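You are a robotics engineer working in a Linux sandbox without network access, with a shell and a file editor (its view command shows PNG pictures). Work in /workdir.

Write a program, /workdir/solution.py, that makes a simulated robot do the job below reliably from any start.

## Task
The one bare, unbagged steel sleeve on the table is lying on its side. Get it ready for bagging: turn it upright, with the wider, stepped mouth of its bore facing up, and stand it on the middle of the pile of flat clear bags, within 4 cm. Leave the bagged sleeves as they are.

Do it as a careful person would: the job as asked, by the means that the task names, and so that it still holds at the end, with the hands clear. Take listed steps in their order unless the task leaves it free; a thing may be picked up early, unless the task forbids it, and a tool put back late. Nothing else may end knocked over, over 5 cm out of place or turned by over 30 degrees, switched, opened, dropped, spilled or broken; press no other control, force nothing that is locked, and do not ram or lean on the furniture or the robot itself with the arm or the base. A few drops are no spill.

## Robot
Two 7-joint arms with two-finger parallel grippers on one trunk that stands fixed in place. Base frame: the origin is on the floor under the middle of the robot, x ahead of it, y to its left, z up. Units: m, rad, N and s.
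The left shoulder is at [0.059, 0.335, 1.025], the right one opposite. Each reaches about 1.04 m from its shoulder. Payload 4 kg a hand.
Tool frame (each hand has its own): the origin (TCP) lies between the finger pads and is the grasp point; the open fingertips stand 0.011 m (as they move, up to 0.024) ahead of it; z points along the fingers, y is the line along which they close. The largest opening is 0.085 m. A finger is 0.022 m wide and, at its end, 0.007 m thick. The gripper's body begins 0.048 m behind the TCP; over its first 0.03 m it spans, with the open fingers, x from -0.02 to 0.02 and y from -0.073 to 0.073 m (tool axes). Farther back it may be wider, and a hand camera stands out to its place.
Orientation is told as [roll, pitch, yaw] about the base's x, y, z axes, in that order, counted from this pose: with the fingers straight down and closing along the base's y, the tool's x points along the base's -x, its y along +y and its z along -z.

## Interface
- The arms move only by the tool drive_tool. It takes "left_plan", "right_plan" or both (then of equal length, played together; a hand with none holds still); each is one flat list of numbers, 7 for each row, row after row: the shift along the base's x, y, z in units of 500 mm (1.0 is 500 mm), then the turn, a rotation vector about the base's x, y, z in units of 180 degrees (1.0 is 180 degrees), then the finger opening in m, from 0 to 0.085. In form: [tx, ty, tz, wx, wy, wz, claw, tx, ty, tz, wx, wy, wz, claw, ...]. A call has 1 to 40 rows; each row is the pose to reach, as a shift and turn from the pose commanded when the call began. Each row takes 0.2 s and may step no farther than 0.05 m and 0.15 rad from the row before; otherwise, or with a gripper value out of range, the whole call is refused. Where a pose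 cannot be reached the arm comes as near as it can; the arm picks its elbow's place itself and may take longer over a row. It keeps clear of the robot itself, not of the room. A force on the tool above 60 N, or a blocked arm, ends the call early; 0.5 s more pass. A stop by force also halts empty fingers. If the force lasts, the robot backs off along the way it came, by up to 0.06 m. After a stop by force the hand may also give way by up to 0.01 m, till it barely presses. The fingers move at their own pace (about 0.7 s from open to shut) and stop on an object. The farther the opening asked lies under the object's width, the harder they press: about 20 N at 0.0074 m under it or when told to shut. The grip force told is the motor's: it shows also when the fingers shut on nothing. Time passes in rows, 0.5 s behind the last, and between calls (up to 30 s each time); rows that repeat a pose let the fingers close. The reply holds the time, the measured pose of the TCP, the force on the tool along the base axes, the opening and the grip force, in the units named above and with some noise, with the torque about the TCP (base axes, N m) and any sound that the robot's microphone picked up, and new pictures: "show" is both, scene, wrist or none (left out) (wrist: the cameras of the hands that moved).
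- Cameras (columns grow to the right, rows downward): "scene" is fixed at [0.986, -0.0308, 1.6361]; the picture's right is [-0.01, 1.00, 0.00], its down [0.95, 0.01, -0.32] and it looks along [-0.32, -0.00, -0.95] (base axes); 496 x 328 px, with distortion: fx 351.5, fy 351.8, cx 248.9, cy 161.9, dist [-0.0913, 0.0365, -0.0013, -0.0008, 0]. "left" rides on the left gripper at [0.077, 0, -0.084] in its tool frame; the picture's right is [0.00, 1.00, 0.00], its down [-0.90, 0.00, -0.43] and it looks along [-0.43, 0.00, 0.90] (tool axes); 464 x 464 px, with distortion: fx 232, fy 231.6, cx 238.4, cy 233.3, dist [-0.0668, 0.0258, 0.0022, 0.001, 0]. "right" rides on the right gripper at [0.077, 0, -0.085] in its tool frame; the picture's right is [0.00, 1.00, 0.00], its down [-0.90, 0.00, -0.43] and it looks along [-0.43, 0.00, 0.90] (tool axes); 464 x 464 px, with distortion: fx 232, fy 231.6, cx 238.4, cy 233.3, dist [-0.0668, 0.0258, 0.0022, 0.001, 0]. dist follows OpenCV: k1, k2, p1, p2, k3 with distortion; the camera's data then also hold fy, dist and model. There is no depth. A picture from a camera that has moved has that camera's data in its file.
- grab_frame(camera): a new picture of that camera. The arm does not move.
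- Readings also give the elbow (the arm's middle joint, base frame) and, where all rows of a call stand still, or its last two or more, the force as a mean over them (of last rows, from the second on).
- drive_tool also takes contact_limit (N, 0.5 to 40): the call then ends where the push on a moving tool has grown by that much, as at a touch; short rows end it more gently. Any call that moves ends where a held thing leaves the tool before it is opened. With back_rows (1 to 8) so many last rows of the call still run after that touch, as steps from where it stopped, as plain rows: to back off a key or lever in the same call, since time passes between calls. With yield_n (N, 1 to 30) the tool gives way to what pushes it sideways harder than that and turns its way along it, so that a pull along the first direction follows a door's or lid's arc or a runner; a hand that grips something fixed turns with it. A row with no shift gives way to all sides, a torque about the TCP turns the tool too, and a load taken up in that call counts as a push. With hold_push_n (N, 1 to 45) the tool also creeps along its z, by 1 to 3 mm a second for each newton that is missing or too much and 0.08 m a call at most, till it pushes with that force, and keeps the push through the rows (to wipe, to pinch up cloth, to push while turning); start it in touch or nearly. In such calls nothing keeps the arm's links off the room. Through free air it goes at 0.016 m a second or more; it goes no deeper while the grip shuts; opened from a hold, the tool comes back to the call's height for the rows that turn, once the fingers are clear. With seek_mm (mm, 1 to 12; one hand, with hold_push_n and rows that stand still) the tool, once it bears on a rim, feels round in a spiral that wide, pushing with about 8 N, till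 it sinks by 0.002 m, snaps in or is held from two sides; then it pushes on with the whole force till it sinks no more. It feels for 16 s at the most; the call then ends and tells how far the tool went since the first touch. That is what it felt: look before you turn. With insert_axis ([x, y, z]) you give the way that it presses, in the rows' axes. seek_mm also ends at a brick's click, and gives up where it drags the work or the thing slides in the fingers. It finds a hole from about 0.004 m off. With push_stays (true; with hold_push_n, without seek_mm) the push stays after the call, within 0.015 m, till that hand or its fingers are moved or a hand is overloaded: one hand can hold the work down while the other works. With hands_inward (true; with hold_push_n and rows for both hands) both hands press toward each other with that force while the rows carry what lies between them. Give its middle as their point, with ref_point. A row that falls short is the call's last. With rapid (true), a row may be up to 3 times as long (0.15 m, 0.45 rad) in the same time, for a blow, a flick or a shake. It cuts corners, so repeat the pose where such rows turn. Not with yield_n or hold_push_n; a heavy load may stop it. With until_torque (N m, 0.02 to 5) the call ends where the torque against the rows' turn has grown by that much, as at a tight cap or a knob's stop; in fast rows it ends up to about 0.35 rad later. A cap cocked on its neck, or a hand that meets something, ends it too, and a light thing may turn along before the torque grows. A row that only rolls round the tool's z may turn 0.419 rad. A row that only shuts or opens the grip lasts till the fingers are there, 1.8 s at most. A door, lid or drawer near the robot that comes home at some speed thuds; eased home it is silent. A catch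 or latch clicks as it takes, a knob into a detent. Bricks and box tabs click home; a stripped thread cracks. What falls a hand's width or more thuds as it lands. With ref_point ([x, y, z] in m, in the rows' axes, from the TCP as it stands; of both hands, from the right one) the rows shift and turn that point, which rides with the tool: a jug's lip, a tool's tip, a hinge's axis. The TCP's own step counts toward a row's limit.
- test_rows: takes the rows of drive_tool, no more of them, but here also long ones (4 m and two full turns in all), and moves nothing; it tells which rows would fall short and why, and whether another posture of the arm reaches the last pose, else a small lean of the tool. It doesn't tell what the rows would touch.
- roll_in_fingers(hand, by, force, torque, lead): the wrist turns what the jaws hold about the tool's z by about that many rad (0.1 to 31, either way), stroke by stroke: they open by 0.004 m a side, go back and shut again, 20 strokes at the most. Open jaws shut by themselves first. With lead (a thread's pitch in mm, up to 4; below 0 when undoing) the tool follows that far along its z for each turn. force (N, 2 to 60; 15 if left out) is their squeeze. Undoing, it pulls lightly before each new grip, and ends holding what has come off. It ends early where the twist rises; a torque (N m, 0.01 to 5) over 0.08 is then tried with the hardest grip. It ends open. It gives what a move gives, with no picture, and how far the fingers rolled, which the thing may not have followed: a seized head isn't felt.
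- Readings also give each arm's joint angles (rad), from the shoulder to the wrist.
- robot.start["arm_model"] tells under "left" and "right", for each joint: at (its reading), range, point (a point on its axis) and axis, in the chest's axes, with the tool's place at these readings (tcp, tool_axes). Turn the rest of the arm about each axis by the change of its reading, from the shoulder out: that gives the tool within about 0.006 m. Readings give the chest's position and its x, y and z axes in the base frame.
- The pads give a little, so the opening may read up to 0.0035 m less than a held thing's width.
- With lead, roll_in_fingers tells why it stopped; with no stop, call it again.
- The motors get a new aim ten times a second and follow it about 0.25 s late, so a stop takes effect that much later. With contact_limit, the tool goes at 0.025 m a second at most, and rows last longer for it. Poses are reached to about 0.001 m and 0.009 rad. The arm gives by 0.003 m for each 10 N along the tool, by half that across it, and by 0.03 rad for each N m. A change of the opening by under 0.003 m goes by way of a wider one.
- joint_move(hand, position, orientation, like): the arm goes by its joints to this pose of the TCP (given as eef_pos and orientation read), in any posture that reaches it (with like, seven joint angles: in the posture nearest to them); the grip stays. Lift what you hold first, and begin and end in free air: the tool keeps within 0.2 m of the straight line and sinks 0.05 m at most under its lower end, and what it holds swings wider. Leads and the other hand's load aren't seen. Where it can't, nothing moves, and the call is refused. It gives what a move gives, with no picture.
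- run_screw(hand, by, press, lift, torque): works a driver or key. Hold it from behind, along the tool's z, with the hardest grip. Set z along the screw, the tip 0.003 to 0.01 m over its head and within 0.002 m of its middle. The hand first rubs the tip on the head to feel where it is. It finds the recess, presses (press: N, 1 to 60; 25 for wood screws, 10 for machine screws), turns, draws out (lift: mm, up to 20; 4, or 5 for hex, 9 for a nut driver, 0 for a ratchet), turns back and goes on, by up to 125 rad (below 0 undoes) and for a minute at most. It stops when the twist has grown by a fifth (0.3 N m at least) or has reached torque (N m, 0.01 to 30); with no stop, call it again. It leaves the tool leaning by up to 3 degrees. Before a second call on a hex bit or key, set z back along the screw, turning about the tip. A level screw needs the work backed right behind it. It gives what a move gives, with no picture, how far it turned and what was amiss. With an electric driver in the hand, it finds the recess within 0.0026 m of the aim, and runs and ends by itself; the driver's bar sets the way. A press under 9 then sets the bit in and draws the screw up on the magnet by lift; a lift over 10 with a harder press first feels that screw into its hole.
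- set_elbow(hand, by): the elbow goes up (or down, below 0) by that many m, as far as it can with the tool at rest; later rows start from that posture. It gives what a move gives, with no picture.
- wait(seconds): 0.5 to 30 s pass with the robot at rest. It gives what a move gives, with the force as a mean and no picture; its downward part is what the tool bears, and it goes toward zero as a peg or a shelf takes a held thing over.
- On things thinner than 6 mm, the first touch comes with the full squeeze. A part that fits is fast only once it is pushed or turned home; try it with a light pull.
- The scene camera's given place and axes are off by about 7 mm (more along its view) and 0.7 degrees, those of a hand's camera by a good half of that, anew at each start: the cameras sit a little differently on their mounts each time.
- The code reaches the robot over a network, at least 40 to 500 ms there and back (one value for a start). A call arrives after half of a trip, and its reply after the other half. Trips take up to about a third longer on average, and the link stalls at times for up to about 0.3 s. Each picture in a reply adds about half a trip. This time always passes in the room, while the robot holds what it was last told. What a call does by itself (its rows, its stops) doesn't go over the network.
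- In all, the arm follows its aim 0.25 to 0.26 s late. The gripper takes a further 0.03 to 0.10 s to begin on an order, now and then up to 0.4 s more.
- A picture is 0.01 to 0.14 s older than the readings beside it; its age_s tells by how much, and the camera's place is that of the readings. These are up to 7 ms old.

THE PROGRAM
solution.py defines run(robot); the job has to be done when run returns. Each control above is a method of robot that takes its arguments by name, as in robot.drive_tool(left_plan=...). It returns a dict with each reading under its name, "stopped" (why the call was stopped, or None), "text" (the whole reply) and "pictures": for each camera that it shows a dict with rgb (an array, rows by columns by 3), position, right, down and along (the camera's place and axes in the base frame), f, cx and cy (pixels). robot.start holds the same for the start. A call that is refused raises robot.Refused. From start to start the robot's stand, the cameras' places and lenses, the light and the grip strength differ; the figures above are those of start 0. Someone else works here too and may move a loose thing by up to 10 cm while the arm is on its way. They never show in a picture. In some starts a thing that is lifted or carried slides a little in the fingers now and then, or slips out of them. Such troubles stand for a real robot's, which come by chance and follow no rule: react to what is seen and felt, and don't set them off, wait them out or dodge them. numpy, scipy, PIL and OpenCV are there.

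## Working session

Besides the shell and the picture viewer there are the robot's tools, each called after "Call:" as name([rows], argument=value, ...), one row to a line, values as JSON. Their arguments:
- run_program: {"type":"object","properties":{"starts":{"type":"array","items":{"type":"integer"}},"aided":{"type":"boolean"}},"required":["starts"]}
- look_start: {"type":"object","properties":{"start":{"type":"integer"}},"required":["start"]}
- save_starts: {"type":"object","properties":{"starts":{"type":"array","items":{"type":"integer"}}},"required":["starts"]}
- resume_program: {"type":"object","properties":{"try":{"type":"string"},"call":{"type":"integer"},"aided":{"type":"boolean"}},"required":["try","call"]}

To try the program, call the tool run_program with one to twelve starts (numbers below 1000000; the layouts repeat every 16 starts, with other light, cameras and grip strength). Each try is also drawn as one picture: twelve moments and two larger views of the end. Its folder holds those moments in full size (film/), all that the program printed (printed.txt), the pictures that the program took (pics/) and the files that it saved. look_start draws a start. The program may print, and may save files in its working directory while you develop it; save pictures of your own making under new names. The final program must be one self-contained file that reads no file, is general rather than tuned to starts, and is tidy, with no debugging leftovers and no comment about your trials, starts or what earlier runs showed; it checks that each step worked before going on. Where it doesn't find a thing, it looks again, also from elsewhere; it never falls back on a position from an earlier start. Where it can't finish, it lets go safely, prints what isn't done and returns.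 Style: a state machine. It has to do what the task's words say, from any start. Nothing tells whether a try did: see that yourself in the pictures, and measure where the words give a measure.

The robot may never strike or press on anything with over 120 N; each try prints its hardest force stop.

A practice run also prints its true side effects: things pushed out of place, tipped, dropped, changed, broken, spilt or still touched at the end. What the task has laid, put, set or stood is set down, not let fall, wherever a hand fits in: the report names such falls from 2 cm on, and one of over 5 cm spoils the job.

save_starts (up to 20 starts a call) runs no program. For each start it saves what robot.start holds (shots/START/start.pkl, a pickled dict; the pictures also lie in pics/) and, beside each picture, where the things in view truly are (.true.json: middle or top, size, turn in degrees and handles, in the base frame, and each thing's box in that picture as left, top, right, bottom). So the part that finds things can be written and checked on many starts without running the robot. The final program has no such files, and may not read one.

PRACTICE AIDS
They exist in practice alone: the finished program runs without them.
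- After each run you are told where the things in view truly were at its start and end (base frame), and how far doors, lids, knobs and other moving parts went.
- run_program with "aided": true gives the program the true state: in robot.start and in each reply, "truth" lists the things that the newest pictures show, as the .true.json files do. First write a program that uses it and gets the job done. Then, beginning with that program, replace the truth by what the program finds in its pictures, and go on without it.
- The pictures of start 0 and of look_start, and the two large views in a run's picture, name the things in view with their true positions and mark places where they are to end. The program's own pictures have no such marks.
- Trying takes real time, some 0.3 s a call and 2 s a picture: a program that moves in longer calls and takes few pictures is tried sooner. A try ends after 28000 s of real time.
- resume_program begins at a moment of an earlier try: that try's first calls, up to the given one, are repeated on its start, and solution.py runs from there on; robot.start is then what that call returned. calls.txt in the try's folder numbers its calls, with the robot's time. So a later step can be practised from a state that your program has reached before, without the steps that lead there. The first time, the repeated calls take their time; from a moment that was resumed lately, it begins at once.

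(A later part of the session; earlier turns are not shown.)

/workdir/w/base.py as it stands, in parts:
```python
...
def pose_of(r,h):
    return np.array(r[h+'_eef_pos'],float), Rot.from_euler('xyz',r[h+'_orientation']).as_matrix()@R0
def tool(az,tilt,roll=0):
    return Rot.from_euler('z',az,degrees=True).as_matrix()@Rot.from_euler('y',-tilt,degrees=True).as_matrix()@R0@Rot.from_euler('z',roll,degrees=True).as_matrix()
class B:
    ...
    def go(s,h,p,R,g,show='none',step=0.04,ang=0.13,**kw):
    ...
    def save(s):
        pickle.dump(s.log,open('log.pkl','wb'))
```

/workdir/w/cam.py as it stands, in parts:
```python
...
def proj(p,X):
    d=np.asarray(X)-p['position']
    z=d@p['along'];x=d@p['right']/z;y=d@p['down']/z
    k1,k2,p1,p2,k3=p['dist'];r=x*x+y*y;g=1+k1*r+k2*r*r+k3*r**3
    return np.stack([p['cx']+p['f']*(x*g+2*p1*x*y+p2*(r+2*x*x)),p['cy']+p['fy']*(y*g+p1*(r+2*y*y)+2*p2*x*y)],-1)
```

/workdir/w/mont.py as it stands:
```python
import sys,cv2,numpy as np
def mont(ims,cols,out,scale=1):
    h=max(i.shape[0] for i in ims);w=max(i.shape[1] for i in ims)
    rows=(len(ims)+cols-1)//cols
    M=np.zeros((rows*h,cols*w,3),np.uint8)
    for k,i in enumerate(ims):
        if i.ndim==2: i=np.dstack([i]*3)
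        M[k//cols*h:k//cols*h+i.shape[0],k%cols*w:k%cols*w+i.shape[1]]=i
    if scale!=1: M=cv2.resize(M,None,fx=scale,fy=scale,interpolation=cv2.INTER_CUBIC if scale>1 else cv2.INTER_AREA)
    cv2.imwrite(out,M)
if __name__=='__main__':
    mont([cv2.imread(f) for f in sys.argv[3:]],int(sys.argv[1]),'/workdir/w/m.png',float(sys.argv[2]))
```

View /workdir/w/m.png

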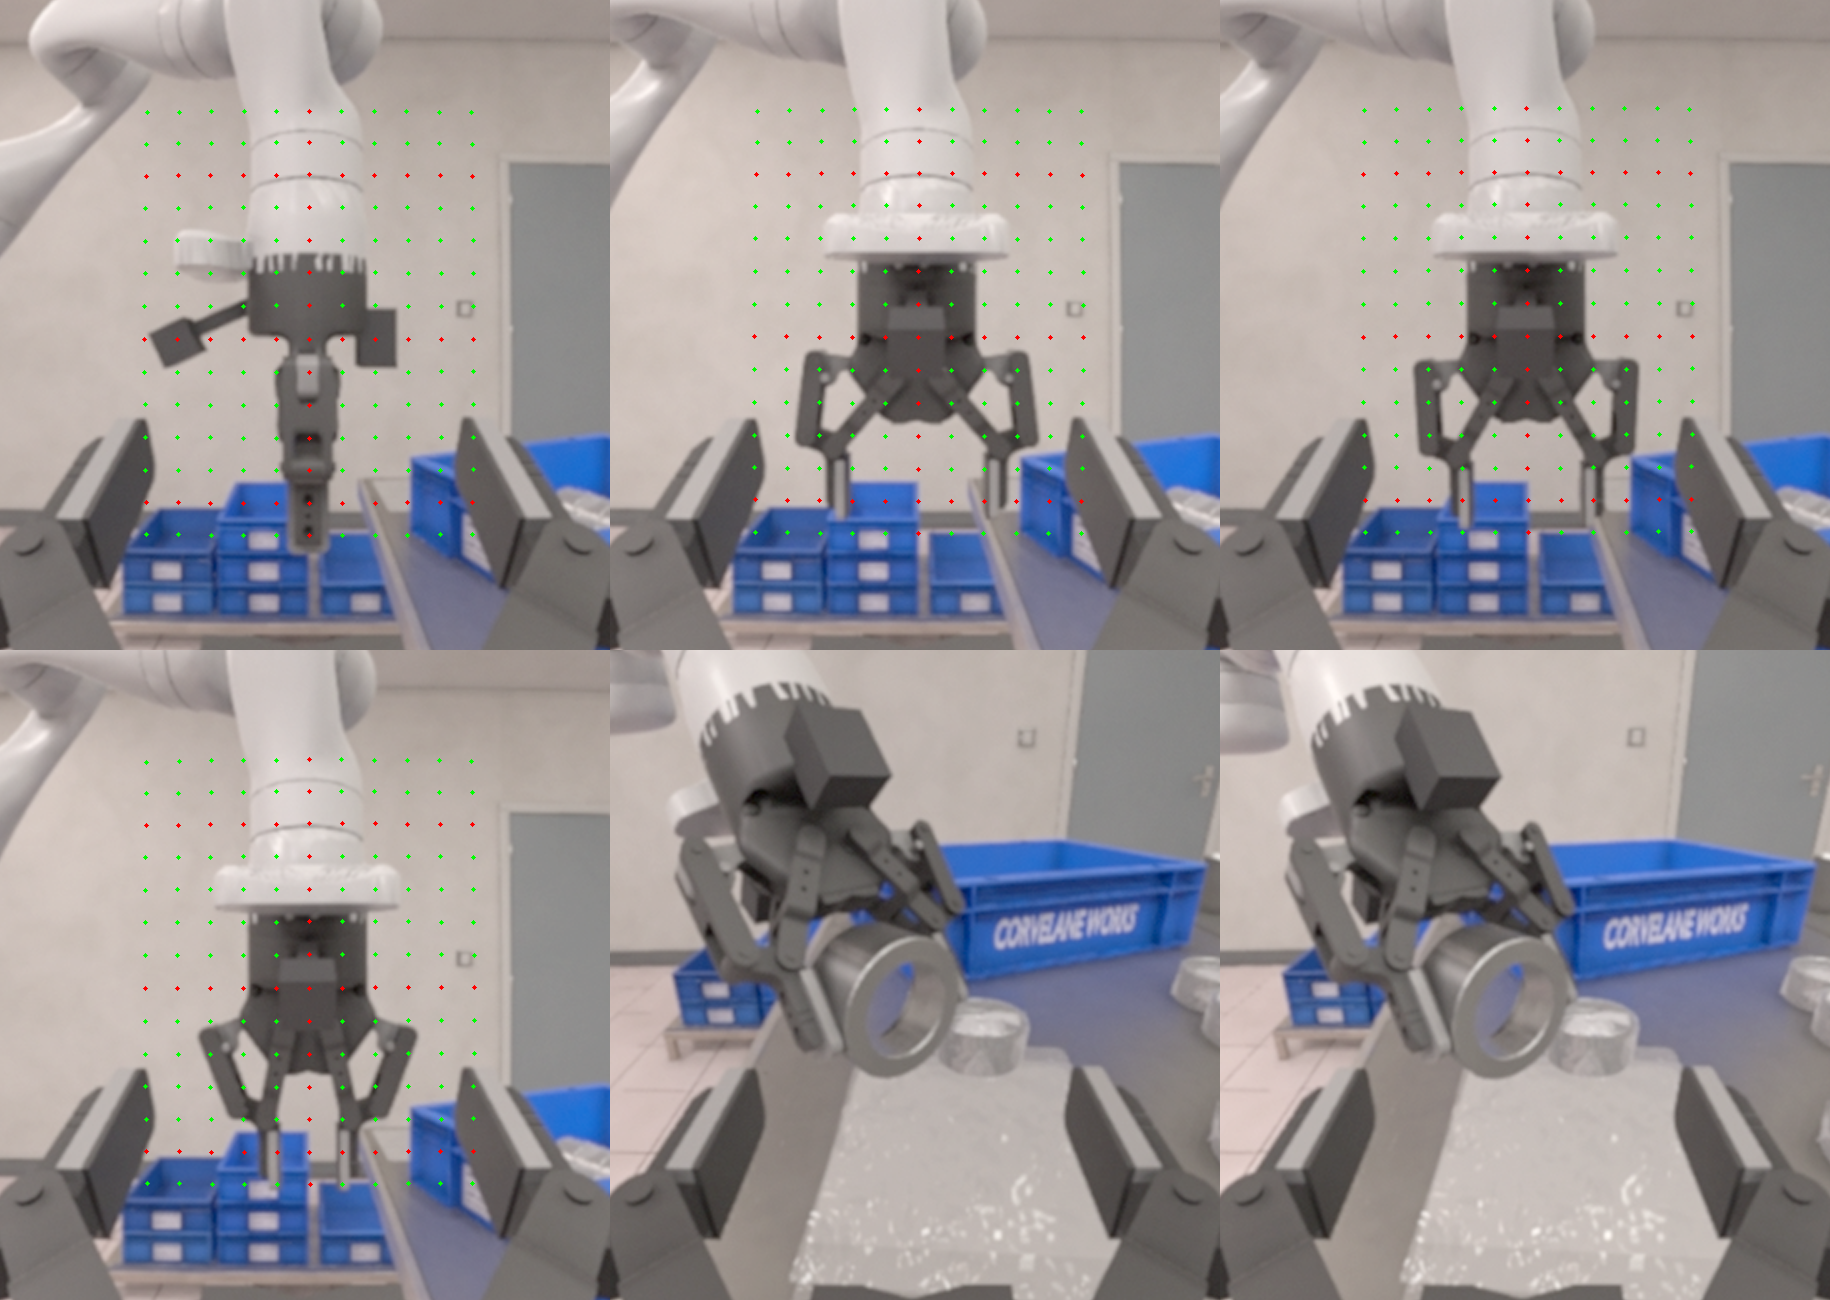

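```bash
cd /workdir; cat w/base.py > solution.py; cat >> solution.py <<'EOF'
def tr(r,name):
    l=[x for x in r.get('truth',[]) if x['name']==name]
    return l[0] if l else None
def run(robot):
    import sys
    sys.stdout=open('out.txt','w')
    b=B(robot)
    def st(tag):
        t=tr(b.last,'bare steel sleeve'); p=tr(b.last,'pile of clear bags')
        print('TRUTH',tag,b.last['time_s'],t and (t['centre'],t['yaw'],t['tilt']),p and (p['top'],p['yaw']),b.last['left_eef_pos'],b.last['left_opening'],b.last['stopped'],[l for l in b.last['text'].split('\n') if 'sound' in l or 'hear' in l])
        return t
    try:
        t=st('start')
        c=np.array(t['centre']); az=t['yaw']+90
        goal=np.array(tr(b.last,'pile of clear bags')['top'])+[0,-0.012,0.0175]
        R=tool(-10,15); r=b.go('left',c+[-0.14,0.04,0.14],R,0.085,'both')
        t=st('survey'); c=np.array(t['centre']); az=(t['yaw']+180)%180-90
        R=tool(az,40); b.go('left',c-0.07*R[:,2],R,0.085,'wrist')
        t=st('pre'); c=np.array(t['centre']); az=(t['yaw']+180)%180-90
        R=tool(az,40); b.go('left',c,R,0.085,'wrist',step=0.01,contact_limit=8); st('at')
        r=b.go('left',c,R,0.0,'wrist');st('shut')
        r=b.go('left',c+[0,0,0.015],R,0.0,'wrist',step=0.005);st('lift')
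        if r['stopped']: return
        r=b.go('left',c+[0,0,0.03],tool(0,45,-90),0.0,'wrist');st('half')
        if r['stopped']: return
        R=tool(15,50,-180)
        r=b.go('left',goal+[0,0,0.02],R,0.0,'wrist');st('rolled')
        if r['stopped']: return
        r=b.go('left',goal-[0,0,0.006],R,0.0,'wrist',step=0.002,contact_limit=5);st('down')
        p,_=pose_of(r,'left')
        r=b.go('left',p,R,0.085,'wrist');st('open')
        r=b.go('left',p-0.07*R[:,2],R,0.085,'wrist',step=0.015);st('back')
        r=b.go('left',goal+[-0.16,0,0.15],tool(0,50,-180),0.085,'both');st('end')
    finally:
        if b.last['stopped']:
            p,R=pose_of(b.last,'left')
            b.go('left',p,R,0.085,'both'); st('lost')
            b.go('left',p-0.15*R[:,2],R,0.085,'both'); st('lost2')
        b.save(); sys.stdout.flush()
EOF
```

```text
(no output)
```

Call:
run_program(starts=[0,1,2,3,4,5,6,7,8,9,10,11], aided=true)

```text
start 0: the program ran to its end; ended at 32 s after 11 calls; force stops 0; side effects: none; picture: runs/004_start0/film.png
truly, at the start (base frame, m): bare steel sleeve middle [0.868, 0.009, 0.802], turned -103.0 degrees; pile of clear bags top [0.872, 0.038, 0.768], turned -96.0 degrees; bagged steel sleeve middle [0.872, 0.326, 0.804], turned -160.0 degrees; bagged steel sleeve middle [0.884, 0.291, 0.804], turned -160.0 degrees; bagged steel sleeve middle [0.859, 0.36, 0.804], turned -128.0 degrees; bagged steel sleeve middle [0.891, 0.118, 0.785], turned -90.0 degrees; bagged steel sleeve middle [0.846, 0.394, 0.804], turned -160.0 degrees; counter's clear key middle [0.753, -0.478, 0.794], slid to -0.0 (shut 0.0, open 0.002); bagged steel sleeve middle [0.834, 0.429, 0.804], turned 20.0 degrees; flat clear bag middle [0.873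, 0.039, 0.766]; flat clear bag middle [0.87, 0.017, 0.768]; flat clear bag middle [0.868, 0.006, 0.767]; bagged steel sleeve middle [0.821, 0.463, 0.804], turned 52.0 degrees; counter's plus key middle [0.753, -0.512, 0.794], slid to -0.0 (shut 0.0, open 0.002)
truly, at the end (base frame, m): bare steel sleeve middle [0.873, 0.026, 0.786], turned 111.0 degrees; pile of clear bags top [0.872, 0.038, 0.768], turned -96.0 degrees; flat clear bag middle [0.871, 0.016, 0.768]; flat clear bag middle [0.868, 0.005, 0.767]; flat clear bag middle [0.873, 0.038, 0.766]; bagged steel sleeve middle [0.891, 0.118, 0.785], turned -90.0 degrees; bagged steel sleeve middle [0.884, 0.291, 0.804], turned -160.0 degrees; bagged steel sleeve middle [0.872, 0.326, 0.804], turned -160.0 degrees; bagged steel sleeve middle [1.051, -0.003, 0.783], turned -6.0 degrees; bagged steel sleeve middle [0.859, 0.36, 0.804], turned -128.0 degrees; bagged steel sleeve middle [0.951, 0.316, 0.804], turned 20.0 degrees; bagged steel sleeve middle [0.846, 0.394, 0.804], turned -160.0 degrees; bagged steel sleeve middle [0.938, 0.351, 0.804], turned -160.0 degrees; counter's clear key middle [0.753, -0.478, 0.794], slid to -0.0 (shut 0.0, open 0.002); bagged steel sleeve middle [1.092, -0.098, 0.783], turned 154.0 degrees; bagged steel sleeve middle [0.926, 0.385, 0.804], turned 20.0 degrees
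truly, parts that move: counter's clear key slides from 0 (shut) to 2 (open) mm: -0 at the start, -0 to -0 on the way, -0 at the end; counter's plus key slides from 0 (shut) to 2 (open) mm: -0 at the start, -0 to -0 on the way, -0 at the end

start 1: the program ran to its end; ended at 33 s after 11 calls; force stops 0; side effects: none; picture: runs/004_start1/film.png
truly, at the start (base frame, m): bare steel sleeve middle [0.868, 0.059, 0.802], turned -103.0 degrees; pile of clear bags top [0.872, 0.088, 0.768], turned -96.0 degrees; counter's clear key middle [0.753, -0.428, 0.794], slid to -0.0 (shut 0.0, open 0.002); counter's plus key middle [0.753, -0.462, 0.794], slid to -0.0 (shut 0.0, open 0.002); piece counter middle [0.775, -0.445, 0.779], turned -90.0 degrees; bagged steel sleeve middle [0.891, 0.168, 0.785], turned -90.0 degrees; bagged steel sleeve middle [0.885, 0.341, 0.804], turned -160.0 degrees; bagged steel sleeve middle [0.872, 0.376, 0.804], turned -160.0 degrees; bagged steel sleeve middle [0.859, 0.41, 0.804], turned -128.0 degrees
truly, at the end (base frame, m): bare steel sleeve middle [0.871, 0.075, 0.786], turned 111.0 degrees; pile of clear bags top [0.872, 0.088, 0.768], turned -96.0 degrees; flat clear bag middle [0.87, 0.066, 0.768]; flat clear bag middle [0.868, 0.055, 0.767]; flat clear bag middle [0.873, 0.089, 0.766]; bagged steel sleeve middle [0.891, 0.168, 0.785], turned -90.0 degrees; bagged steel sleeve middle [0.885, 0.341, 0.804], turned -160.0 degrees; bagged steel sleeve middle [0.872, 0.376, 0.804], turned -160.0 degrees; bagged steel sleeve middle [1.051, 0.047, 0.783], turned -6.0 degrees; bagged steel sleeve middle [0.859, 0.41, 0.804], turned -128.0 degrees; bagged steel sleeve middle [0.951, 0.366, 0.804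], turned 20.0 degrees; counter's clear key middle [0.753, -0.428, 0.794], slid to -0.0 (shut 0.0, open 0.002); bagged steel sleeve middle [0.846, 0.444, 0.804], turned -160.0 degrees; bagged steel sleeve middle [0.938, 0.401, 0.804], turned -160.0 degrees; bagged steel sleeve middle [1.092, -0.048, 0.783], turned 154.0 degrees; counter's plus key middle [0.753, -0.462, 0.794], slid to -0.0 (shut 0.0, open 0.002)
truly, parts that move: counter's clear key slides from 0 (shut) to 2 (open) mm: -0 at the start, -0 to -0 on the way, -0 at the end; counter's plus key slides from 0 (shut) to 2 (open) mm: -0 at the start, -0 to -0 on the way, -0 at the end

start 2: the program ran to its end; ended at 28 s after 11 calls; force stops 0; side effects: none; picture: runs/004_start2/film.png
truly, at the start (base frame, m): bare steel sleeve middle [0.818, 0.009, 0.802], turned -103.0 degrees; pile of clear bags top [0.822, 0.038, 0.768], turned -96.0 degrees; bagged steel sleeve middle [0.834, 0.291, 0.804], turned -160.0 degrees; bagged steel sleeve middle [0.822, 0.326, 0.804], turned -160.0 degrees; bagged steel sleeve middle [0.841, 0.118, 0.785], turned -90.0 degrees; counter's clear key middle [0.703, -0.478, 0.794], slid to -0.0 (shut 0.0, open 0.002); bagged steel sleeve middle [0.809, 0.36, 0.804], turned -128.0 degrees; bagged steel sleeve middle [0.796, 0.394, 0.804], turned -160.0 degrees; flat clear bag middle [0.823, 0.039, 0.766]; flat clear bag middle [0.82, 0.017, 0.768]; flat clear bag middle [0.818, 0.006, 0.767]; bagged steel sleeve middle [0.784, 0.429, 0.804], turned 20.0 degrees; counter's plus key middle [0.703, -0.512, 0.794], slid to -0.0 (shut 0.0, open 0.002); piece counter middle [0.725, -0.495, 0.779], turned -90.0 degrees; bagged steel sleeve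 middle [0.771, 0.463, 0.804], turned 52.0 degrees; bagged steel sleeve middle [0.758, 0.497, 0.804], turned -160.0 degrees
truly, at the end (base frame, m): bare steel sleeve middle [0.823, 0.026, 0.786], turned 111.0 degrees; pile of clear bags top [0.822, 0.038, 0.768], turned -96.0 degrees; flat clear bag middle [0.82, 0.016, 0.768]; flat clear bag middle [0.818, 0.005, 0.767]; flat clear bag middle [0.823, 0.038, 0.766]; bagged steel sleeve middle [0.841, 0.118, 0.785], turned -90.0 degrees; bagged steel sleeve middle [0.834, 0.291, 0.804], turned -160.0 degrees; bagged steel sleeve middle [0.822, 0.326, 0.804], turned -160.0 degrees; bagged steel sleeve middle [1.001, -0.003, 0.783], turned -6.0 degrees; counter's clear key middle [0.703, -0.478, 0.794], slid to -0.0 (shut 0.0, open 0.002); bagged steel sleeve middle [0.809, 0.36, 0.804], turned -128.0 degrees; bagged steel sleeve middle [0.901, 0.317, 0.804], turned 20.0 degrees; counter's plus key middle [0.703, -0.512, 0.794], slid to -0.0 (shut 0.0, open 0.002); piece counter middle [0.725, -0.495, 0.779], turned -90.0 degrees; bagged steel sleeve middle [0.796, 0.394, 0.804], turned -160.0 degrees; bagged steel sleeve middle [0.888, 0.351, 0.804], turned -160.0 degrees
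truly, parts that move: counter's clear key slides from 0 (shut) to 2 (open) mm: -0 at the start, -0 to -0 on the way, -0 at the end; counter's plus key slides from 0 (shut) to 2 (open) mm: -0 at the start, -0 to -0 on the way, -0 at the end

start 3: the program ran to its end; ended at 28 s after 11 calls; force stops 0; side effects: none; picture: runs/004_start3/film.png
truly, at the start (base frame, m): bare steel sleeve middle [0.868, 0.009, 0.802], turned -103.0 degrees; pile of clear bags top [0.872, 0.038, 0.768], turned -96.0 degrees; counter's clear key middle [0.753, -0.478, 0.794], slid to -0.0 (shut 0.0, open 0.002); bagged steel sleeve middle [0.872, 0.326, 0.804], turned -160.0 degrees; bagged steel sleeve middle [0.859, 0.36, 0.804], turned -128.0 degrees; bagged steel sleeve middle [0.884, 0.291, 0.804], turned -160.0 degrees; bagged steel sleeve middle [0.846, 0.394, 0.804], turned -160.0 degrees
truly, at the end (base frame, m): bare steel sleeve middle [0.872, 0.026, 0.786], turned 110.0 degrees; pile of clear bags top [0.872, 0.038, 0.768], turned -96.0 degrees; flat clear bag middle [0.87, 0.016, 0.768]; flat clear bag middle [0.868, 0.006, 0.767]; flat clear bag middle [0.873, 0.039, 0.766]; bagged steel sleeve middle [0.891, 0.118, 0.785], turned -90.0 degrees; bagged steel sleeve middle [0.884, 0.291, 0.804], turned -160.0 degrees; bagged steel sleeve middle [0.872, 0.326, 0.804], turned -160.0 degrees; bagged steel sleeve middle [1.051, -0.003, 0.783], turned -6.0 degrees; bagged steel sleeve middle [0.859, 0.36, 0.804], turned -128.0 degrees; bagged steel sleeve middle [0.951, 0.316, 0.804], turned 20.0 degrees; bagged steel sleeve middle [0.846, 0.394, 0.804], turned -160.0 degrees; bagged steel sleeve middle [0.938, 0.351, 0.804], turned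 -160.0 degrees; bagged steel sleeve middle [1.092, -0.098, 0.783], turned 154.0 degrees; bagged steel sleeve middle [0.926, 0.385, 0.804], turned 20.0 degrees; bagged steel sleeve middle [0.834, 0.429, 0.804], turned 20.0 degrees
truly, parts that move: counter's clear key slides from 0 (shut) to 2 (open) mm: -0 at the start, -0 to -0 on the way, -0 at the end

start 4: the program ran to its end; ended at 31 s after 11 calls; force stops 0; side effects: none; picture: runs/004_start4/film.png
truly, at the start (base frame, m): bare steel sleeve middle [0.868, 0.059, 0.802], turned -103.0 degrees; pile of clear bags top [0.872, 0.088, 0.768], turned -96.0 degrees; bagged steel sleeve middle [0.859, 0.41, 0.804], turned -128.0 degrees; bagged steel sleeve middle [0.846, 0.444, 0.804], turned -160.0 degrees; bagged steel sleeve middle [0.872, 0.376, 0.804], turned -160.0 degrees; bagged steel sleeve middle [0.834, 0.479, 0.804], turned 20.0 degrees; bagged steel sleeve middle [0.885, 0.341, 0.804], turned -160.0 degrees; bagged steel sleeve middle [0.821, 0.513, 0.804], turned 52.0 degrees; bagged steel sleeve middle [0.808, 0.547, 0.804], turned -160.0 degrees; bagged steel sleeve middle [0.891, 0.168, 0.785], turned -90.0 degrees; counter's clear key middle [0.753, -0.428, 0.794], slid to -0.0 (shut 0.0, open 0.002); bagged steel sleeve middle [0.926, 0.435, 0.804], turned 20.0 degrees; bagged steel sleeve middle [0.913, 0.469, 0.804], turned 20.0 degrees; bagged steel sleeve middle [0.938, 0.401, 0.804], turned -160.0 degrees; flat clear bag middle [0.873, 0.089, 0.766]; bagged steel sleeve middle [0.9, 0.504, 0.804], turned 20.0 degrees
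truly, at the end (base frame, m): bare steel sleeve middle [0.872, 0.076, 0.786], turned 111.0 degrees; pile of clear bags top [0.872, 0.088, 0.768], turned -96.0 degrees; flat clear bag middle [0.87, 0.066, 0.768]; flat clear bag middle [0.868, 0.055, 0.767]; flat clear bag middle [0.873, 0.088, 0.766]; bagged steel sleeve middle [0.891, 0.168, 0.785], turned -90.0 degrees; bagged steel sleeve middle [0.885, 0.341, 0.804], turned -160.0 degrees; bagged steel sleeve middle [0.872, 0.376, 0.804], turned -160.0 degrees; bagged steel sleeve middle [1.051, 0.047, 0.783], turned -6.0 degrees; bagged steel sleeve middle [0.859, 0.41, 0.804], turned -128.0 degrees; bagged steel sleeve middle [0.951, 0.366, 0.804], turned 20.0 degrees; bagged steel sleeve middle [0.846, 0.444, 0.804], turned -160.0 degrees; bagged steel sleeve middle [0.938, 0.401, 0.804], turned -160.0 degrees; counter's clear key middle [0.753, -0.428, 0.794], slid to -0.0 (shut 0.0, open 0.002); bagged steel sleeve middle [1.092, -0.048, 0.783], turned 154.0 degrees; bagged steel sleeve middle [0.926, 0.435, 0.804], turned 20.0 degrees
truly, parts that move: counter's clear key slides from 0 (shut) to 2 (open) mm: -0 at the start, -0 to -0 on the way, -0 at the end

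start 5: the program ran to its end; ended at 29 s after 11 calls; force stops 0; side effects: none; picture: runs/004_start5/film.png
truly, at the start (base frame, m): bare steel sleeve middle [0.818, 0.009, 0.802], turned -103.0 degrees; pile of clear bags top [0.822, 0.038, 0.768], turned -96.0 degrees; counter's clear key middle [0.703, -0.478, 0.794], slid to -0.0 (shut 0.0, open 0.002); counter's plus key middle [0.703, -0.512, 0.794], slid to -0.0 (shut 0.0, open 0.002); piece counter middle [0.725, -0.495, 0.779], turned -90.0 degrees; bagged steel sleeve middle [0.796, 0.394, 0.804], turned -160.0 degrees; bagged steel sleeve middle [0.809, 0.36, 0.804], turned -128.0 degrees; bagged steel sleeve middle [0.784, 0.429, 0.804], turned 20.0 degrees; bagged steel sleeve middle [0.822, 0.326, 0.804], turned -160.0 degrees; bagged steel sleeve middle [0.771, 0.463, 0.804], turned 52.0 degrees; bagged steel sleeve middle [0.834, 0.291, 0.804], turned -160.0 degrees; flat clear bag middle [0.818, 0.006, 0.767]; bagged steel sleeve middle [0.758, 0.497, 0.804], turned -160.0 degrees; flat clear bag middle [0.82, 0.017, 0.768]
truly, at the end (base frame, m): bare steel sleeve middle [0.821, 0.026, 0.786], turned 111.0 degrees; pile of clear bags top [0.822, 0.038, 0.768], turned -96.0 degrees; flat clear bag middle [0.818, 0.005, 0.767]; flat clear bag middle [0.82, 0.016, 0.768]; flat clear bag middle [0.823, 0.038, 0.766]; bagged steel sleeve middle [0.841, 0.118, 0.785], turned -90.0 degrees; bagged steel sleeve middle [0.834, 0.291, 0.804], turned -160.0 degrees; bagged steel sleeve middle [0.822, 0.326, 0.804], turned -160.0 degrees; bagged steel sleeve middle [1.001, -0.003, 0.783], turned -6.0 degrees; counter's clear key middle [0.703, -0.478, 0.794], slid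 to -0.0 (shut 0.0, open 0.002); bagged steel sleeve middle [0.809, 0.36, 0.804], turned -128.0 degrees; bagged steel sleeve middle [0.901, 0.317, 0.804], turned 20.0 degrees; counter's plus key middle [0.703, -0.512, 0.794], slid to -0.0 (shut 0.0, open 0.002); piece counter middle [0.725, -0.495, 0.779], turned -90.0 degrees; bagged steel sleeve middle [0.796, 0.394, 0.804], turned -160.0 degrees; bagged steel sleeve middle [0.888, 0.351, 0.804], turned -160.0 degrees
truly, parts that move: counter's clear key slides from 0 (shut) to 2 (open) mm: -0 at the start, -0 to -0 on the way, -0 at the end; counter's plus key slides from 0 (shut) to 2 (open) mm: -0 at the start, -0 to -0 on the way, -0 at the end

start 6: the program ran to its end; ended at 32 s after 11 calls; force stops 0; side effects: none; picture: runs/004_start6/film.png
truly, at the start (base frame, m): bare steel sleeve middle [0.868, 0.009, 0.802], turned -103.0 degrees; pile of clear bags top [0.872, 0.038, 0.768], turned -96.0 degrees; counter's clear key middle [0.753, -0.478, 0.794], slid to -0.0 (shut 0.0, open 0.002); bagged steel sleeve middle [0.859, 0.36, 0.804], turned -128.0 degrees; bagged steel sleeve middle [0.872, 0.326, 0.804], turned -160.0 degrees; bagged steel sleeve middle [0.846, 0.394, 0.804], turned -160.0 degrees
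truly, at the end (base frame, m): bare steel sleeve middle [0.874, 0.026, 0.786], turned 110.0 degrees; pile of clear bags top [0.872, 0.038, 0.768], turned -96.0 degrees; flat clear bag middle [0.87, 0.017, 0.768]; flat clear bag middle [0.868, 0.006, 0.767]; flat clear bag middle [0.873, 0.039, 0.766]; bagged steel sleeve middle [0.891, 0.118, 0.785], turned -90.0 degrees; bagged steel sleeve middle [0.884, 0.291, 0.804], turned -160.0 degrees; bagged steel sleeve middle [0.872, 0.326, 0.804], turned -160.0 degrees; bagged steel sleeve middle [1.051, -0.003, 0.783], turned -6.0 degrees; bagged steel sleeve middle [0.859, 0.36, 0.804], turned -128.0 degrees; bagged steel sleeve middle [0.951, 0.316, 0.804], turned 20.0 degrees; bagged steel sleeve middle [0.846, 0.394, 0.804], turned -160.0 degrees; bagged steel sleeve middle [0.938, 0.351, 0.804], turned -160.0 degrees; bagged steel sleeve middle [1.092, -0.098, 0.783], turned 154.0 degrees; bagged steel sleeve middle [0.926, 0.385, 0.804], turned 20.0 degrees; bagged steel sleeve middle [1.122, -0.024, 0.783], turned 87.0 degrees
truly, parts that move: counter's clear key slides from 0 (shut) to 2 (open) mm: -0 at the start, -0 to -0 on the way, -0 at the end

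start 7: the program ran to its end; ended at 29 s after 11 calls; force stops 0; side effects: none; picture: runs/004_start7/film.png
truly, at the start (base frame, m): bare steel sleeve middle [0.868, 0.059, 0.802], turned -103.0 degrees; pile of clear bags top [0.872, 0.088, 0.768], turned -96.0 degrees; counter's clear key middle [0.753, -0.428, 0.794], slid to -0.0 (shut 0.0, open 0.002); counter's plus key middle [0.753, -0.462, 0.794], slid to -0.0 (shut 0.0, open 0.002); piece counter middle [0.775, -0.445, 0.779], turned -90.0 degrees
truly, at the end (base frame, m): bare steel sleeve middle [0.874, 0.076, 0.786], turned 111.0 degrees; pile of clear bags top [0.872, 0.088, 0.768], turned -96.0 degrees; flat clear bag middle [0.869, 0.066, 0.768]; flat clear bag middle [0.868, 0.055, 0.767]; flat clear bag middle [0.873, 0.089, 0.766]; bagged steel sleeve middle [0.891, 0.168, 0.785], turned -90.0 degrees; bagged steel sleeve middle [0.884, 0.341, 0.804], turned -160.0 degrees; bagged steel sleeve middle [0.872, 0.376, 0.804], turned -160.0 degrees; bagged steel sleeve middle [1.051, 0.047, 0.783], turned -6.0 degrees; bagged steel sleeve middle [0.859, 0.41, 0.804], turned -128.0 degrees; counter's clear key middle [0.753, -0.428, 0.794], slid to -0.0 (shut 0.0, open 0.002); bagged steel sleeve middle [0.951, 0.367, 0.804], turned 20.0 degrees; bagged steel sleeve middle [0.846, 0.444, 0.804], turned -160.0 degrees; bagged steel sleeve middle [0.938, 0.401, 0.804], turned -160.0 degrees; counter's plus key middle [0.753, -0.462, 0.794], slid to -0.0 (shut 0.0, open 0.002); piece counter middle [0.775, -0.445, 0.779], turned -90.0 degrees
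truly, parts that move: counter's clear key slides from 0 (shut) to 2 (open) mm: -0 at the start, -0 to -0 on the way, -0 at the end; counter's plus key slides from 0 (shut) to 2 (open) mm: -0 at the start, -0 to -0 on the way, -0 at the end

start 8: the program ran to its end; ended at 27 s after 11 calls; force stops 0; side effects: none; picture: runs/004_start8/film.png
truly, at the start (base frame, m): bare steel sleeve middle [0.818, 0.009, 0.802], turned -103.0 degrees; pile of clear bags top [0.822, 0.038, 0.768], turned -96.0 degrees; counter's clear key middle [0.703, -0.478, 0.794], slid to -0.0 (shut 0.0, open 0.002); counter's plus key middle [0.703, -0.512, 0.794], slid to -0.0 (shut 0.0, open 0.002); piece counter middle [0.725, -0.495, 0.779], turned -90.0 degrees; bagged steel sleeve middle [0.796, 0.394, 0.804], turned -160.0 degrees; bagged steel sleeve middle [0.809, 0.36, 0.804], turned -128.0 degrees; flat clear bag middle [0.818, 0.006, 0.767]; bagged steel sleeve middle [0.784, 0.429, 0.804], turned 20.0 degrees; bagged steel sleeve middle [0.822, 0.326, 0.804], turned -160.0 degrees; flat clear bag middle [0.82, 0.017, 0.768]; bagged steel sleeve middle [0.771, 0.463, 0.804], turned 52.0 degrees; bagged steel sleeve middle [0.834, 0.291, 0.804], turned -160.0 degrees; bagged steel sleeve middle [0.758, 0.497, 0.804], turned -160.0 degrees; flat clear bag middle [0.823, 0.039, 0.766]
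truly, at the end (base frame, m): bare steel sleeve middle [0.823, 0.025, 0.786], turned 111.0 degrees; pile of clear bags top [0.822, 0.038, 0.768], turned -96.0 degrees; flat clear bag middle [0.821, 0.016, 0.768]; flat clear bag middle [0.819, 0.005, 0.767]; flat clear bag middle [0.823, 0.039, 0.766]; bagged steel sleeve middle [0.841, 0.118, 0.785], turned -90.0 degrees; bagged steel sleeve middle [0.834, 0.291, 0.804], turned -160.0 degrees; bagged steel sleeve middle [0.822, 0.326, 0.804], turned -160.0 degrees; bagged steel sleeve middle [1.001, -0.003, 0.783], turned -6.0 degrees; counter's clear key middle [0.703, -0.478, 0.794], slid to -0.0 (shut 0.0, open 0.002); bagged steel sleeve middle [0.809, 0.36, 0.804], turned -128.0 degrees; bagged steel sleeve middle [0.901, 0.317, 0.804], turned 20.0 degrees; counter's plus key middle [0.703, -0.512, 0.794], slid to -0.0 (shut 0.0, open 0.002); piece counter middle [0.725, -0.495, 0.779], turned -90.0 degrees; bagged steel sleeve middle [0.796, 0.394, 0.804], turned -160.0 degrees; bagged steel sleeve middle [0.888, 0.351, 0.804], turned -160.0 degrees
truly, parts that move: counter's clear key slides from 0 (shut) to 2 (open) mm: -0 at the start, -0 to -0 on the way, -0 at the end; counter's plus key slides from 0 (shut) to 2 (open) mm: -0 at the start, -0 to -0 on the way, -0 at the end

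start 9: the program ran to its end; ended at 28 s after 11 calls; force stops 0; side effects: none; picture: runs/004_start9/film.png
truly, at the start (base frame, m): bare steel sleeve middle [0.868, 0.009, 0.802], turned -103.0 degrees; pile of clear bags top [0.872, 0.038, 0.768], turned -96.0 degrees; bagged steel sleeve middle [0.872, 0.326, 0.804], turned -160.0 degrees; bagged steel sleeve middle [0.884, 0.291, 0.804], turned -160.0 degrees; bagged steel sleeve middle [0.859, 0.36, 0.804], turned -128.0 degrees; bagged steel sleeve middle [0.846, 0.394, 0.804], turned -160.0 degrees; bagged steel sleeve middle [0.891, 0.118, 0.785], turned -90.0 degrees
truly, at the end (base frame, m): bare steel sleeve middle [0.872, 0.026, 0.786], turned 111.0 degrees; pile of clear bags top [0.872, 0.038, 0.768], turned -96.0 degrees; flat clear bag middle [0.868, 0.005, 0.767]; flat clear bag middle [0.87, 0.016, 0.768]; flat clear bag middle [0.873, 0.038, 0.766]; bagged steel sleeve middle [0.891, 0.118, 0.785], turned -90.0 degrees; bagged steel sleeve middle [0.884, 0.291, 0.804], turned -160.0 degrees; bagged steel sleeve middle [0.872, 0.326, 0.804], turned -160.0 degrees; bagged steel sleeve middle [1.051, -0.003, 0.783], turned -6.0 degrees; bagged steel sleeve middle [0.859, 0.36, 0.804], turned -128.0 degrees; bagged steel sleeve middle [0.951, 0.316, 0.804], turned 20.0 degrees; bagged steel sleeve middle [0.846, 0.394, 0.804], turned -160.0 degrees; bagged steel sleeve middle [0.938, 0.351, 0.804], turned -160.0 degrees; bagged steel sleeve middle [1.092, -0.098, 0.783], turned 154.0 degrees; bagged steel sleeve middle [0.926, 0.385, 0.804], turned 20.0 degrees; bagged steel sleeve middle [1.122, -0.024, 0.783], turned 87.0 degrees

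start 10: the program ran to its end; ended at 28 s after 11 calls; force stops 0; side effects: none; picture: runs/004_start10/film.png
truly, at the start (base frame, m): bare steel sleeve middle [0.868, 0.059, 0.802], turned -103.0 degrees; pile of clear bags top [0.872, 0.088, 0.768], turned -96.0 degrees; counter's clear key middle [0.753, -0.428, 0.794], slid to -0.0 (shut 0.0, open 0.002); counter's plus key middle [0.753, -0.462, 0.794], slid to -0.0 (shut 0.0, open 0.002); piece counter middle [0.775, -0.445, 0.779], turned -90.0 degrees
truly, at the end (base frame, m): bare steel sleeve middle [0.874, 0.077, 0.786], turned 111.0 degrees; pile of clear bags top [0.872, 0.088, 0.768], turned -96.0 degrees; flat clear bag middle [0.87, 0.067, 0.768]; flat clear bag middle [0.868, 0.056, 0.767]; flat clear bag middle [0.873, 0.089, 0.766]; bagged steel sleeve middle [0.891, 0.168, 0.785], turned -90.0 degrees; bagged steel sleeve middle [1.051, 0.047, 0.783], turned -6.0 degrees; counter's clear key middle [0.753, -0.428, 0.794], slid to -0.0 (shut 0.0, open 0.002); counter's plus key middle [0.753, -0.462, 0.794], slid to -0.0 (shut 0.0, open 0.002); piece counter middle [0.775, -0.445, 0.779], turned -90.0 degrees; bagged steel sleeve middle [0.938, 0.401, 0.804], turned -160.0 degrees; bagged steel sleeve middle [1.092, -0.048, 0.783], turned 154.0 degrees; bagged steel sleeve middle [1.122, 0.026, 0.783], turned 87.0 degrees; bagged steel sleeve middle [1.125, 0.105, 0.783], turned 51.0 degrees
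truly, parts that move: counter's clear key slides from 0 (shut) to 2 (open) mm: -0 at the start, -0 to -0 on the way, -0 at the end; counter's plus key slides from 0 (shut) to 2 (open) mm: -0 at the start, -0 to -0 on the way, -0 at the end

start 11: the program ran to its end; ended at 31 s after 11 calls; force stops 0; side effects: none; picture: runs/004_start11/film.png
truly, at the start (base frame, m): bare steel sleeve middle [0.818, 0.009, 0.802], turned -103.0 degrees; pile of clear bags top [0.822, 0.038, 0.768], turned -96.0 degrees; bagged steel sleeve middle [0.875, 0.385, 0.804], turned 20.0 degrees; bagged steel sleeve middle [0.841, 0.118, 0.785], turned -90.0 degrees; bagged steel sleeve middle [0.863, 0.42, 0.804], turned 20.0 degrees; bagged steel sleeve middle [0.837, 0.488, 0.804], turned -160.0 degrees; flat clear bag middle [0.823, 0.039, 0.766]; flat clear bag middle [0.82, 0.017, 0.768]; counter's clear key middle [0.703, -0.478, 0.794], slid to -0.0 (shut 0.0, open 0.002); flat clear bag middle [0.818, 0.006, 0.767]; blue packing crate middle [0.932, 0.448, 0.822], turned -70.0 degrees; counter's plus key middle [0.703, -0.512, 0.794], slid to -0.0 (shut 0.0, open 0.002); piece counter middle [0.725, -0.495, 0.779], turned -90.0 degrees
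truly, at the end (base frame, m): bare steel sleeve middle [0.84, 0.03, 0.786], turned 105.0 degrees; pile of clear bags top [0.822, 0.038, 0.768], turned -96.0 degrees; flat clear bag middle [0.818, 0.016, 0.768]; flat clear bag middle [0.817, 0.005, 0.767]; flat clear bag middle [0.822, 0.038, 0.766]; bagged steel sleeve middle [0.841, 0.118, 0.785], turned -90.0 degrees; bagged steel sleeve middle [1.001, -0.003, 0.783], turned -6.0 degrees; counter's clear key middle [0.703, -0.478, 0.794], slid to -0.0 (shut 0.0, open 0.002); bagged steel sleeve middle [0.888, 0.351, 0.804], turned -160.0 degrees; bagged steel sleeve middle [1.042, -0.098, 0.783], turned 154.0 degrees; counter's plus key middle [0.703, -0.512, 0.794], slid to -0.0 (shut 0.0, open 0.002); bagged steel sleeve middle [1.072, -0.024, 0.783], turned 87.0 degrees; bagged steel sleeve middle [1.075, 0.055, 0.783], turned 51.0 degrees; piece counter middle [0.725, -0.495, 0.779], turned -90.0 degrees
truly, parts that move: counter's clear key slides from 0 (shut) to 2 (open) mm: -0 at the start, -0 to -0 on the way, -0 at the end; counter's plus key slides from 0 (shut) to 2 (open) mm: -0 at the start, -0 to -0 on the way, -0 at the end
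```

```bash
cd /workdir; grep TRUTH runs/004_start11/out.txt | cut -c1-170; for s in 0 1 2 3 4 5 6 7 8 9 10; do grep -E "TRUTH (pre|rolled|down)" runs/004_start$s/out.txt | awk '{printf "%s %s %s %s %s %s | ", $2,$4,$5,$6,$7,$8} END{print ""}'; done; grep -B1 "TRUTH down" runs/004_start0/out.txt; grep -h -B1 "TRUTH shut" runs/004_start*/out.txt | grep go | awk '{print $(NF-1)}' | tr '\n' ' '
```

```text
TRUTH start 0.0 ([0.818, 0.009, 0.802], -103.0, 90) ([0.822, 0.038, 0.768], -96.0) [0.5612, 0.2802, 0.9491] 0.085 None []
TRUTH survey 2.5 ([0.818, 0.009, 0.802], -103.0, 90) ([0.822, 0.038, 0.768], -96.0) [0.6769, 0.0478, 0.9455] 0.085 None []
TRUTH pre 4.7 ([0.818, 0.009, 0.802], -103.0, 90) ([0.822, 0.038, 0.768], -96.0) [0.7727, 0.0214, 0.8514] 0.085 None []
TRUTH at 8.8 ([0.818, 0.009, 0.802], -103.0, 90) ([0.822, 0.038, 0.768], -96.0) [0.8218, 0.0084, 0.8022] 0.085 None []
TRUTH shut 10.8 ([0.815, 0.009, 0.802], -103.0, 90) ([0.822, 0.038, 0.768], -96.0) [0.8173, 0.0085, 0.8024] 0.0677 None []
TRUTH lift 12.7 ([0.815, 0.01, 0.801], -103.0, 90) ([0.822, 0.038, 0.768], -96.0) [0.8183, 0.0092, 0.8203] 0.0677 None []
TRUTH half 17.0 ([0.825, -0.007, 0.819], 1.0, 63) ([0.822, 0.038, 0.768], -96.0) [0.8168, 0.008, 0.828] 0.0677 None []
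TRUTH rolled 21.1 ([0.84, 0.032, 0.807], 106.0, 1) ([0.822, 0.038, 0.768], -96.0) [0.8218, 0.0274, 0.8061] 0.0677 None []
TRUTH down 24.6 ([0.841, 0.031, 0.788], 106.0, 1) ([0.822, 0.038, 0.768], -96.0) [0.822, 0.0257, 0.7876] 0.0677 stopped in row 13 (left hand): the force on the tool chang
TRUTH open 26.1 ([0.84, 0.03, 0.786], 105.0, 0) ([0.822, 0.038, 0.768], -96.0) [0.8226, 0.0256, 0.7866] 0.0851 None []
TRUTH back 28.4 ([0.84, 0.03, 0.786], 105.0, 0) ([0.822, 0.038, 0.768], -96.0) [0.7702, 0.0114, 0.835] 0.0851 None []
TRUTH end 30.5 ([0.84, 0.03, 0.786], 105.0, 0) ([0.822, 0.038, 0.768], -96.0) [0.6613, 0.0249, 0.9347] 0.0851 None []
pre ([0.868, 0.009, 0.802], -103.0, 90) | rolled ([0.872, 0.026, 0.806], 111.0, 0) | down ([0.873, 0.026, 0.788], 111.0, 1) | 
pre ([0.868, 0.059, 0.802], -103.0, 90) | rolled ([0.87, 0.074, 0.804], 111.0, 0) | down ([0.871, 0.075, 0.787], 111.0, 0) | 
pre ([0.818, 0.009, 0.802], -103.0, 90) | rolled ([0.822, 0.026, 0.806], 111.0, 1) | down ([0.823, 0.026, 0.789], 111.0, 0) | 
pre ([0.868, 0.009, 0.802], -103.0, 90) | rolled ([0.872, 0.026, 0.805], 110.0, 0) | down ([0.872, 0.026, 0.787], 110.0, 1) | 
pre ([0.868, 0.059, 0.802], -103.0, 90) | rolled ([0.872, 0.074, 0.805], 111.0, 0) | down ([0.872, 0.076, 0.788], 111.0, 0) | 
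pre ([0.818, 0.009, 0.802], -103.0, 90) | rolled ([0.823, 0.027, 0.807], 111.0, 0) | down ([0.821, 0.026, 0.787], 111.0, 1) | 
pre ([0.868, 0.009, 0.802], -103.0, 90) | rolled ([0.874, 0.027, 0.806], 110.0, 1) | down ([0.874, 0.026, 0.788], 110.0, 1) | 
pre ([0.868, 0.059, 0.802], -103.0, 90) | rolled ([0.874, 0.076, 0.806], 111.0, 1) | down ([0.873, 0.077, 0.788], 111.0, 1) | 
pre ([0.818, 0.009, 0.802], -103.0, 90) | rolled ([0.823, 0.025, 0.807], 111.0, 1) | down ([0.823, 0.026, 0.788], 111.0, 0) | 
pre ([0.868, 0.009, 0.802], -103.0, 90) | rolled ([0.872, 0.026, 0.805], 111.0, 0) | down ([0.873, 0.026, 0.788], 111.0, 0) | 
pre ([0.868, 0.059, 0.802], -103.0, 90) | rolled ([0.873, 0.077, 0.805], 110.0, 0) | down ([0.874, 0.077, 0.788], 110.0, 0) | 
left go err [ 0.0007 -0.0002  0.0083] 0.004 stopped in row 14 (left hand): the force on the tool changed by as much as was asked; the commanded pose now lies on the row's line, as far along as the tool got [0.731, 1.356, 0.592, 0.733, 0.241, 0.572, -1.185] [-0.4, 0.6, -0.9] [0.07, -0.01, -0.03] 0.068 19.7 25.6
TRUTH down 25.6 ([0.873, 0.026, 0.788], 111.0, 1) ([0.872, 0.038, 0.768], -96.0) [0.8727, 0.0258, 0.7878] 0.068 stopped in row 14 (left hand): the force on the tool changed by as much as was asked; the commanded pose now lies on the row's line, as far along as the tool got []
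19.8 23.7 36.8 37.8 25.0 40.4 36.0 26.9 34.5 40.3 35.3 27.9 
```

```bash
cd /workdir; python3 w/mont.py 4 0.9 runs/004_start{0,1,2,3,4,5,6,7,8,9,10,11}/pics/001_left.png
```

```text
(no output)
```

View /workdir/w/m.png

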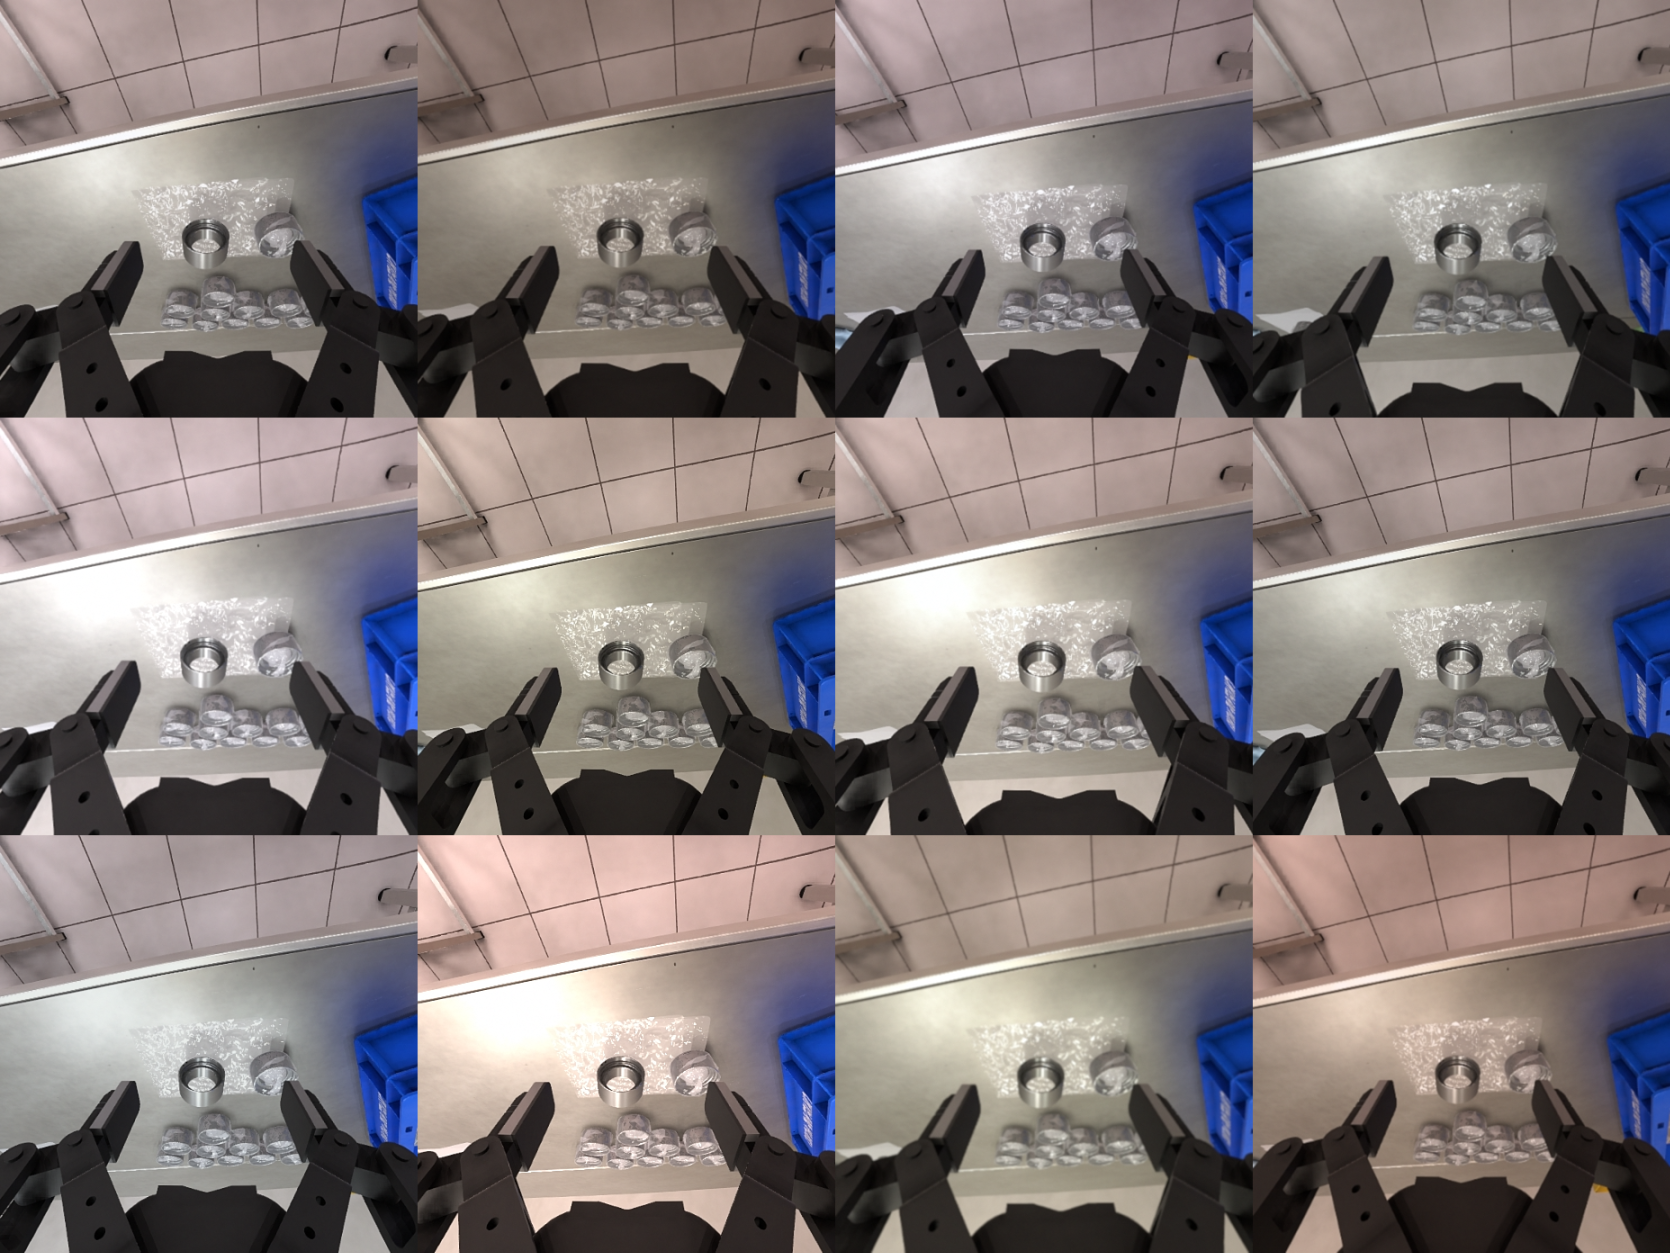

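```bash
cd /workdir/w; python3 -c "
from base import *; from cam import *; from mont import mont
L=pickle.load(open('../runs/004_start5/log.pkl','rb'))
ims=[]
for k in (1,2,6,9,10,0):
    r=L[k];p=r['pictures']['left']
    c=[x for x in r['truth'] if x['name']=='bare steel sleeve'][0]['centre']
    u=proj(p,np.array(c)); d=(np.array(c)-p['position'])@p['along']; h=int(232*0.056/d)
    im=cv2.getRectSubPix(np.ascontiguousarray(p['rgb'][:,:,::-1]),(2*h,2*h),(u[0],u[1]))
    ims.append(cv2.resize((255*(im/255.)**0.8).astype(np.uint8),(520,520),interpolation=cv2.INTER_CUBIC))
mont(ims,3,'m.png')
"
```

```text
(no output)
```

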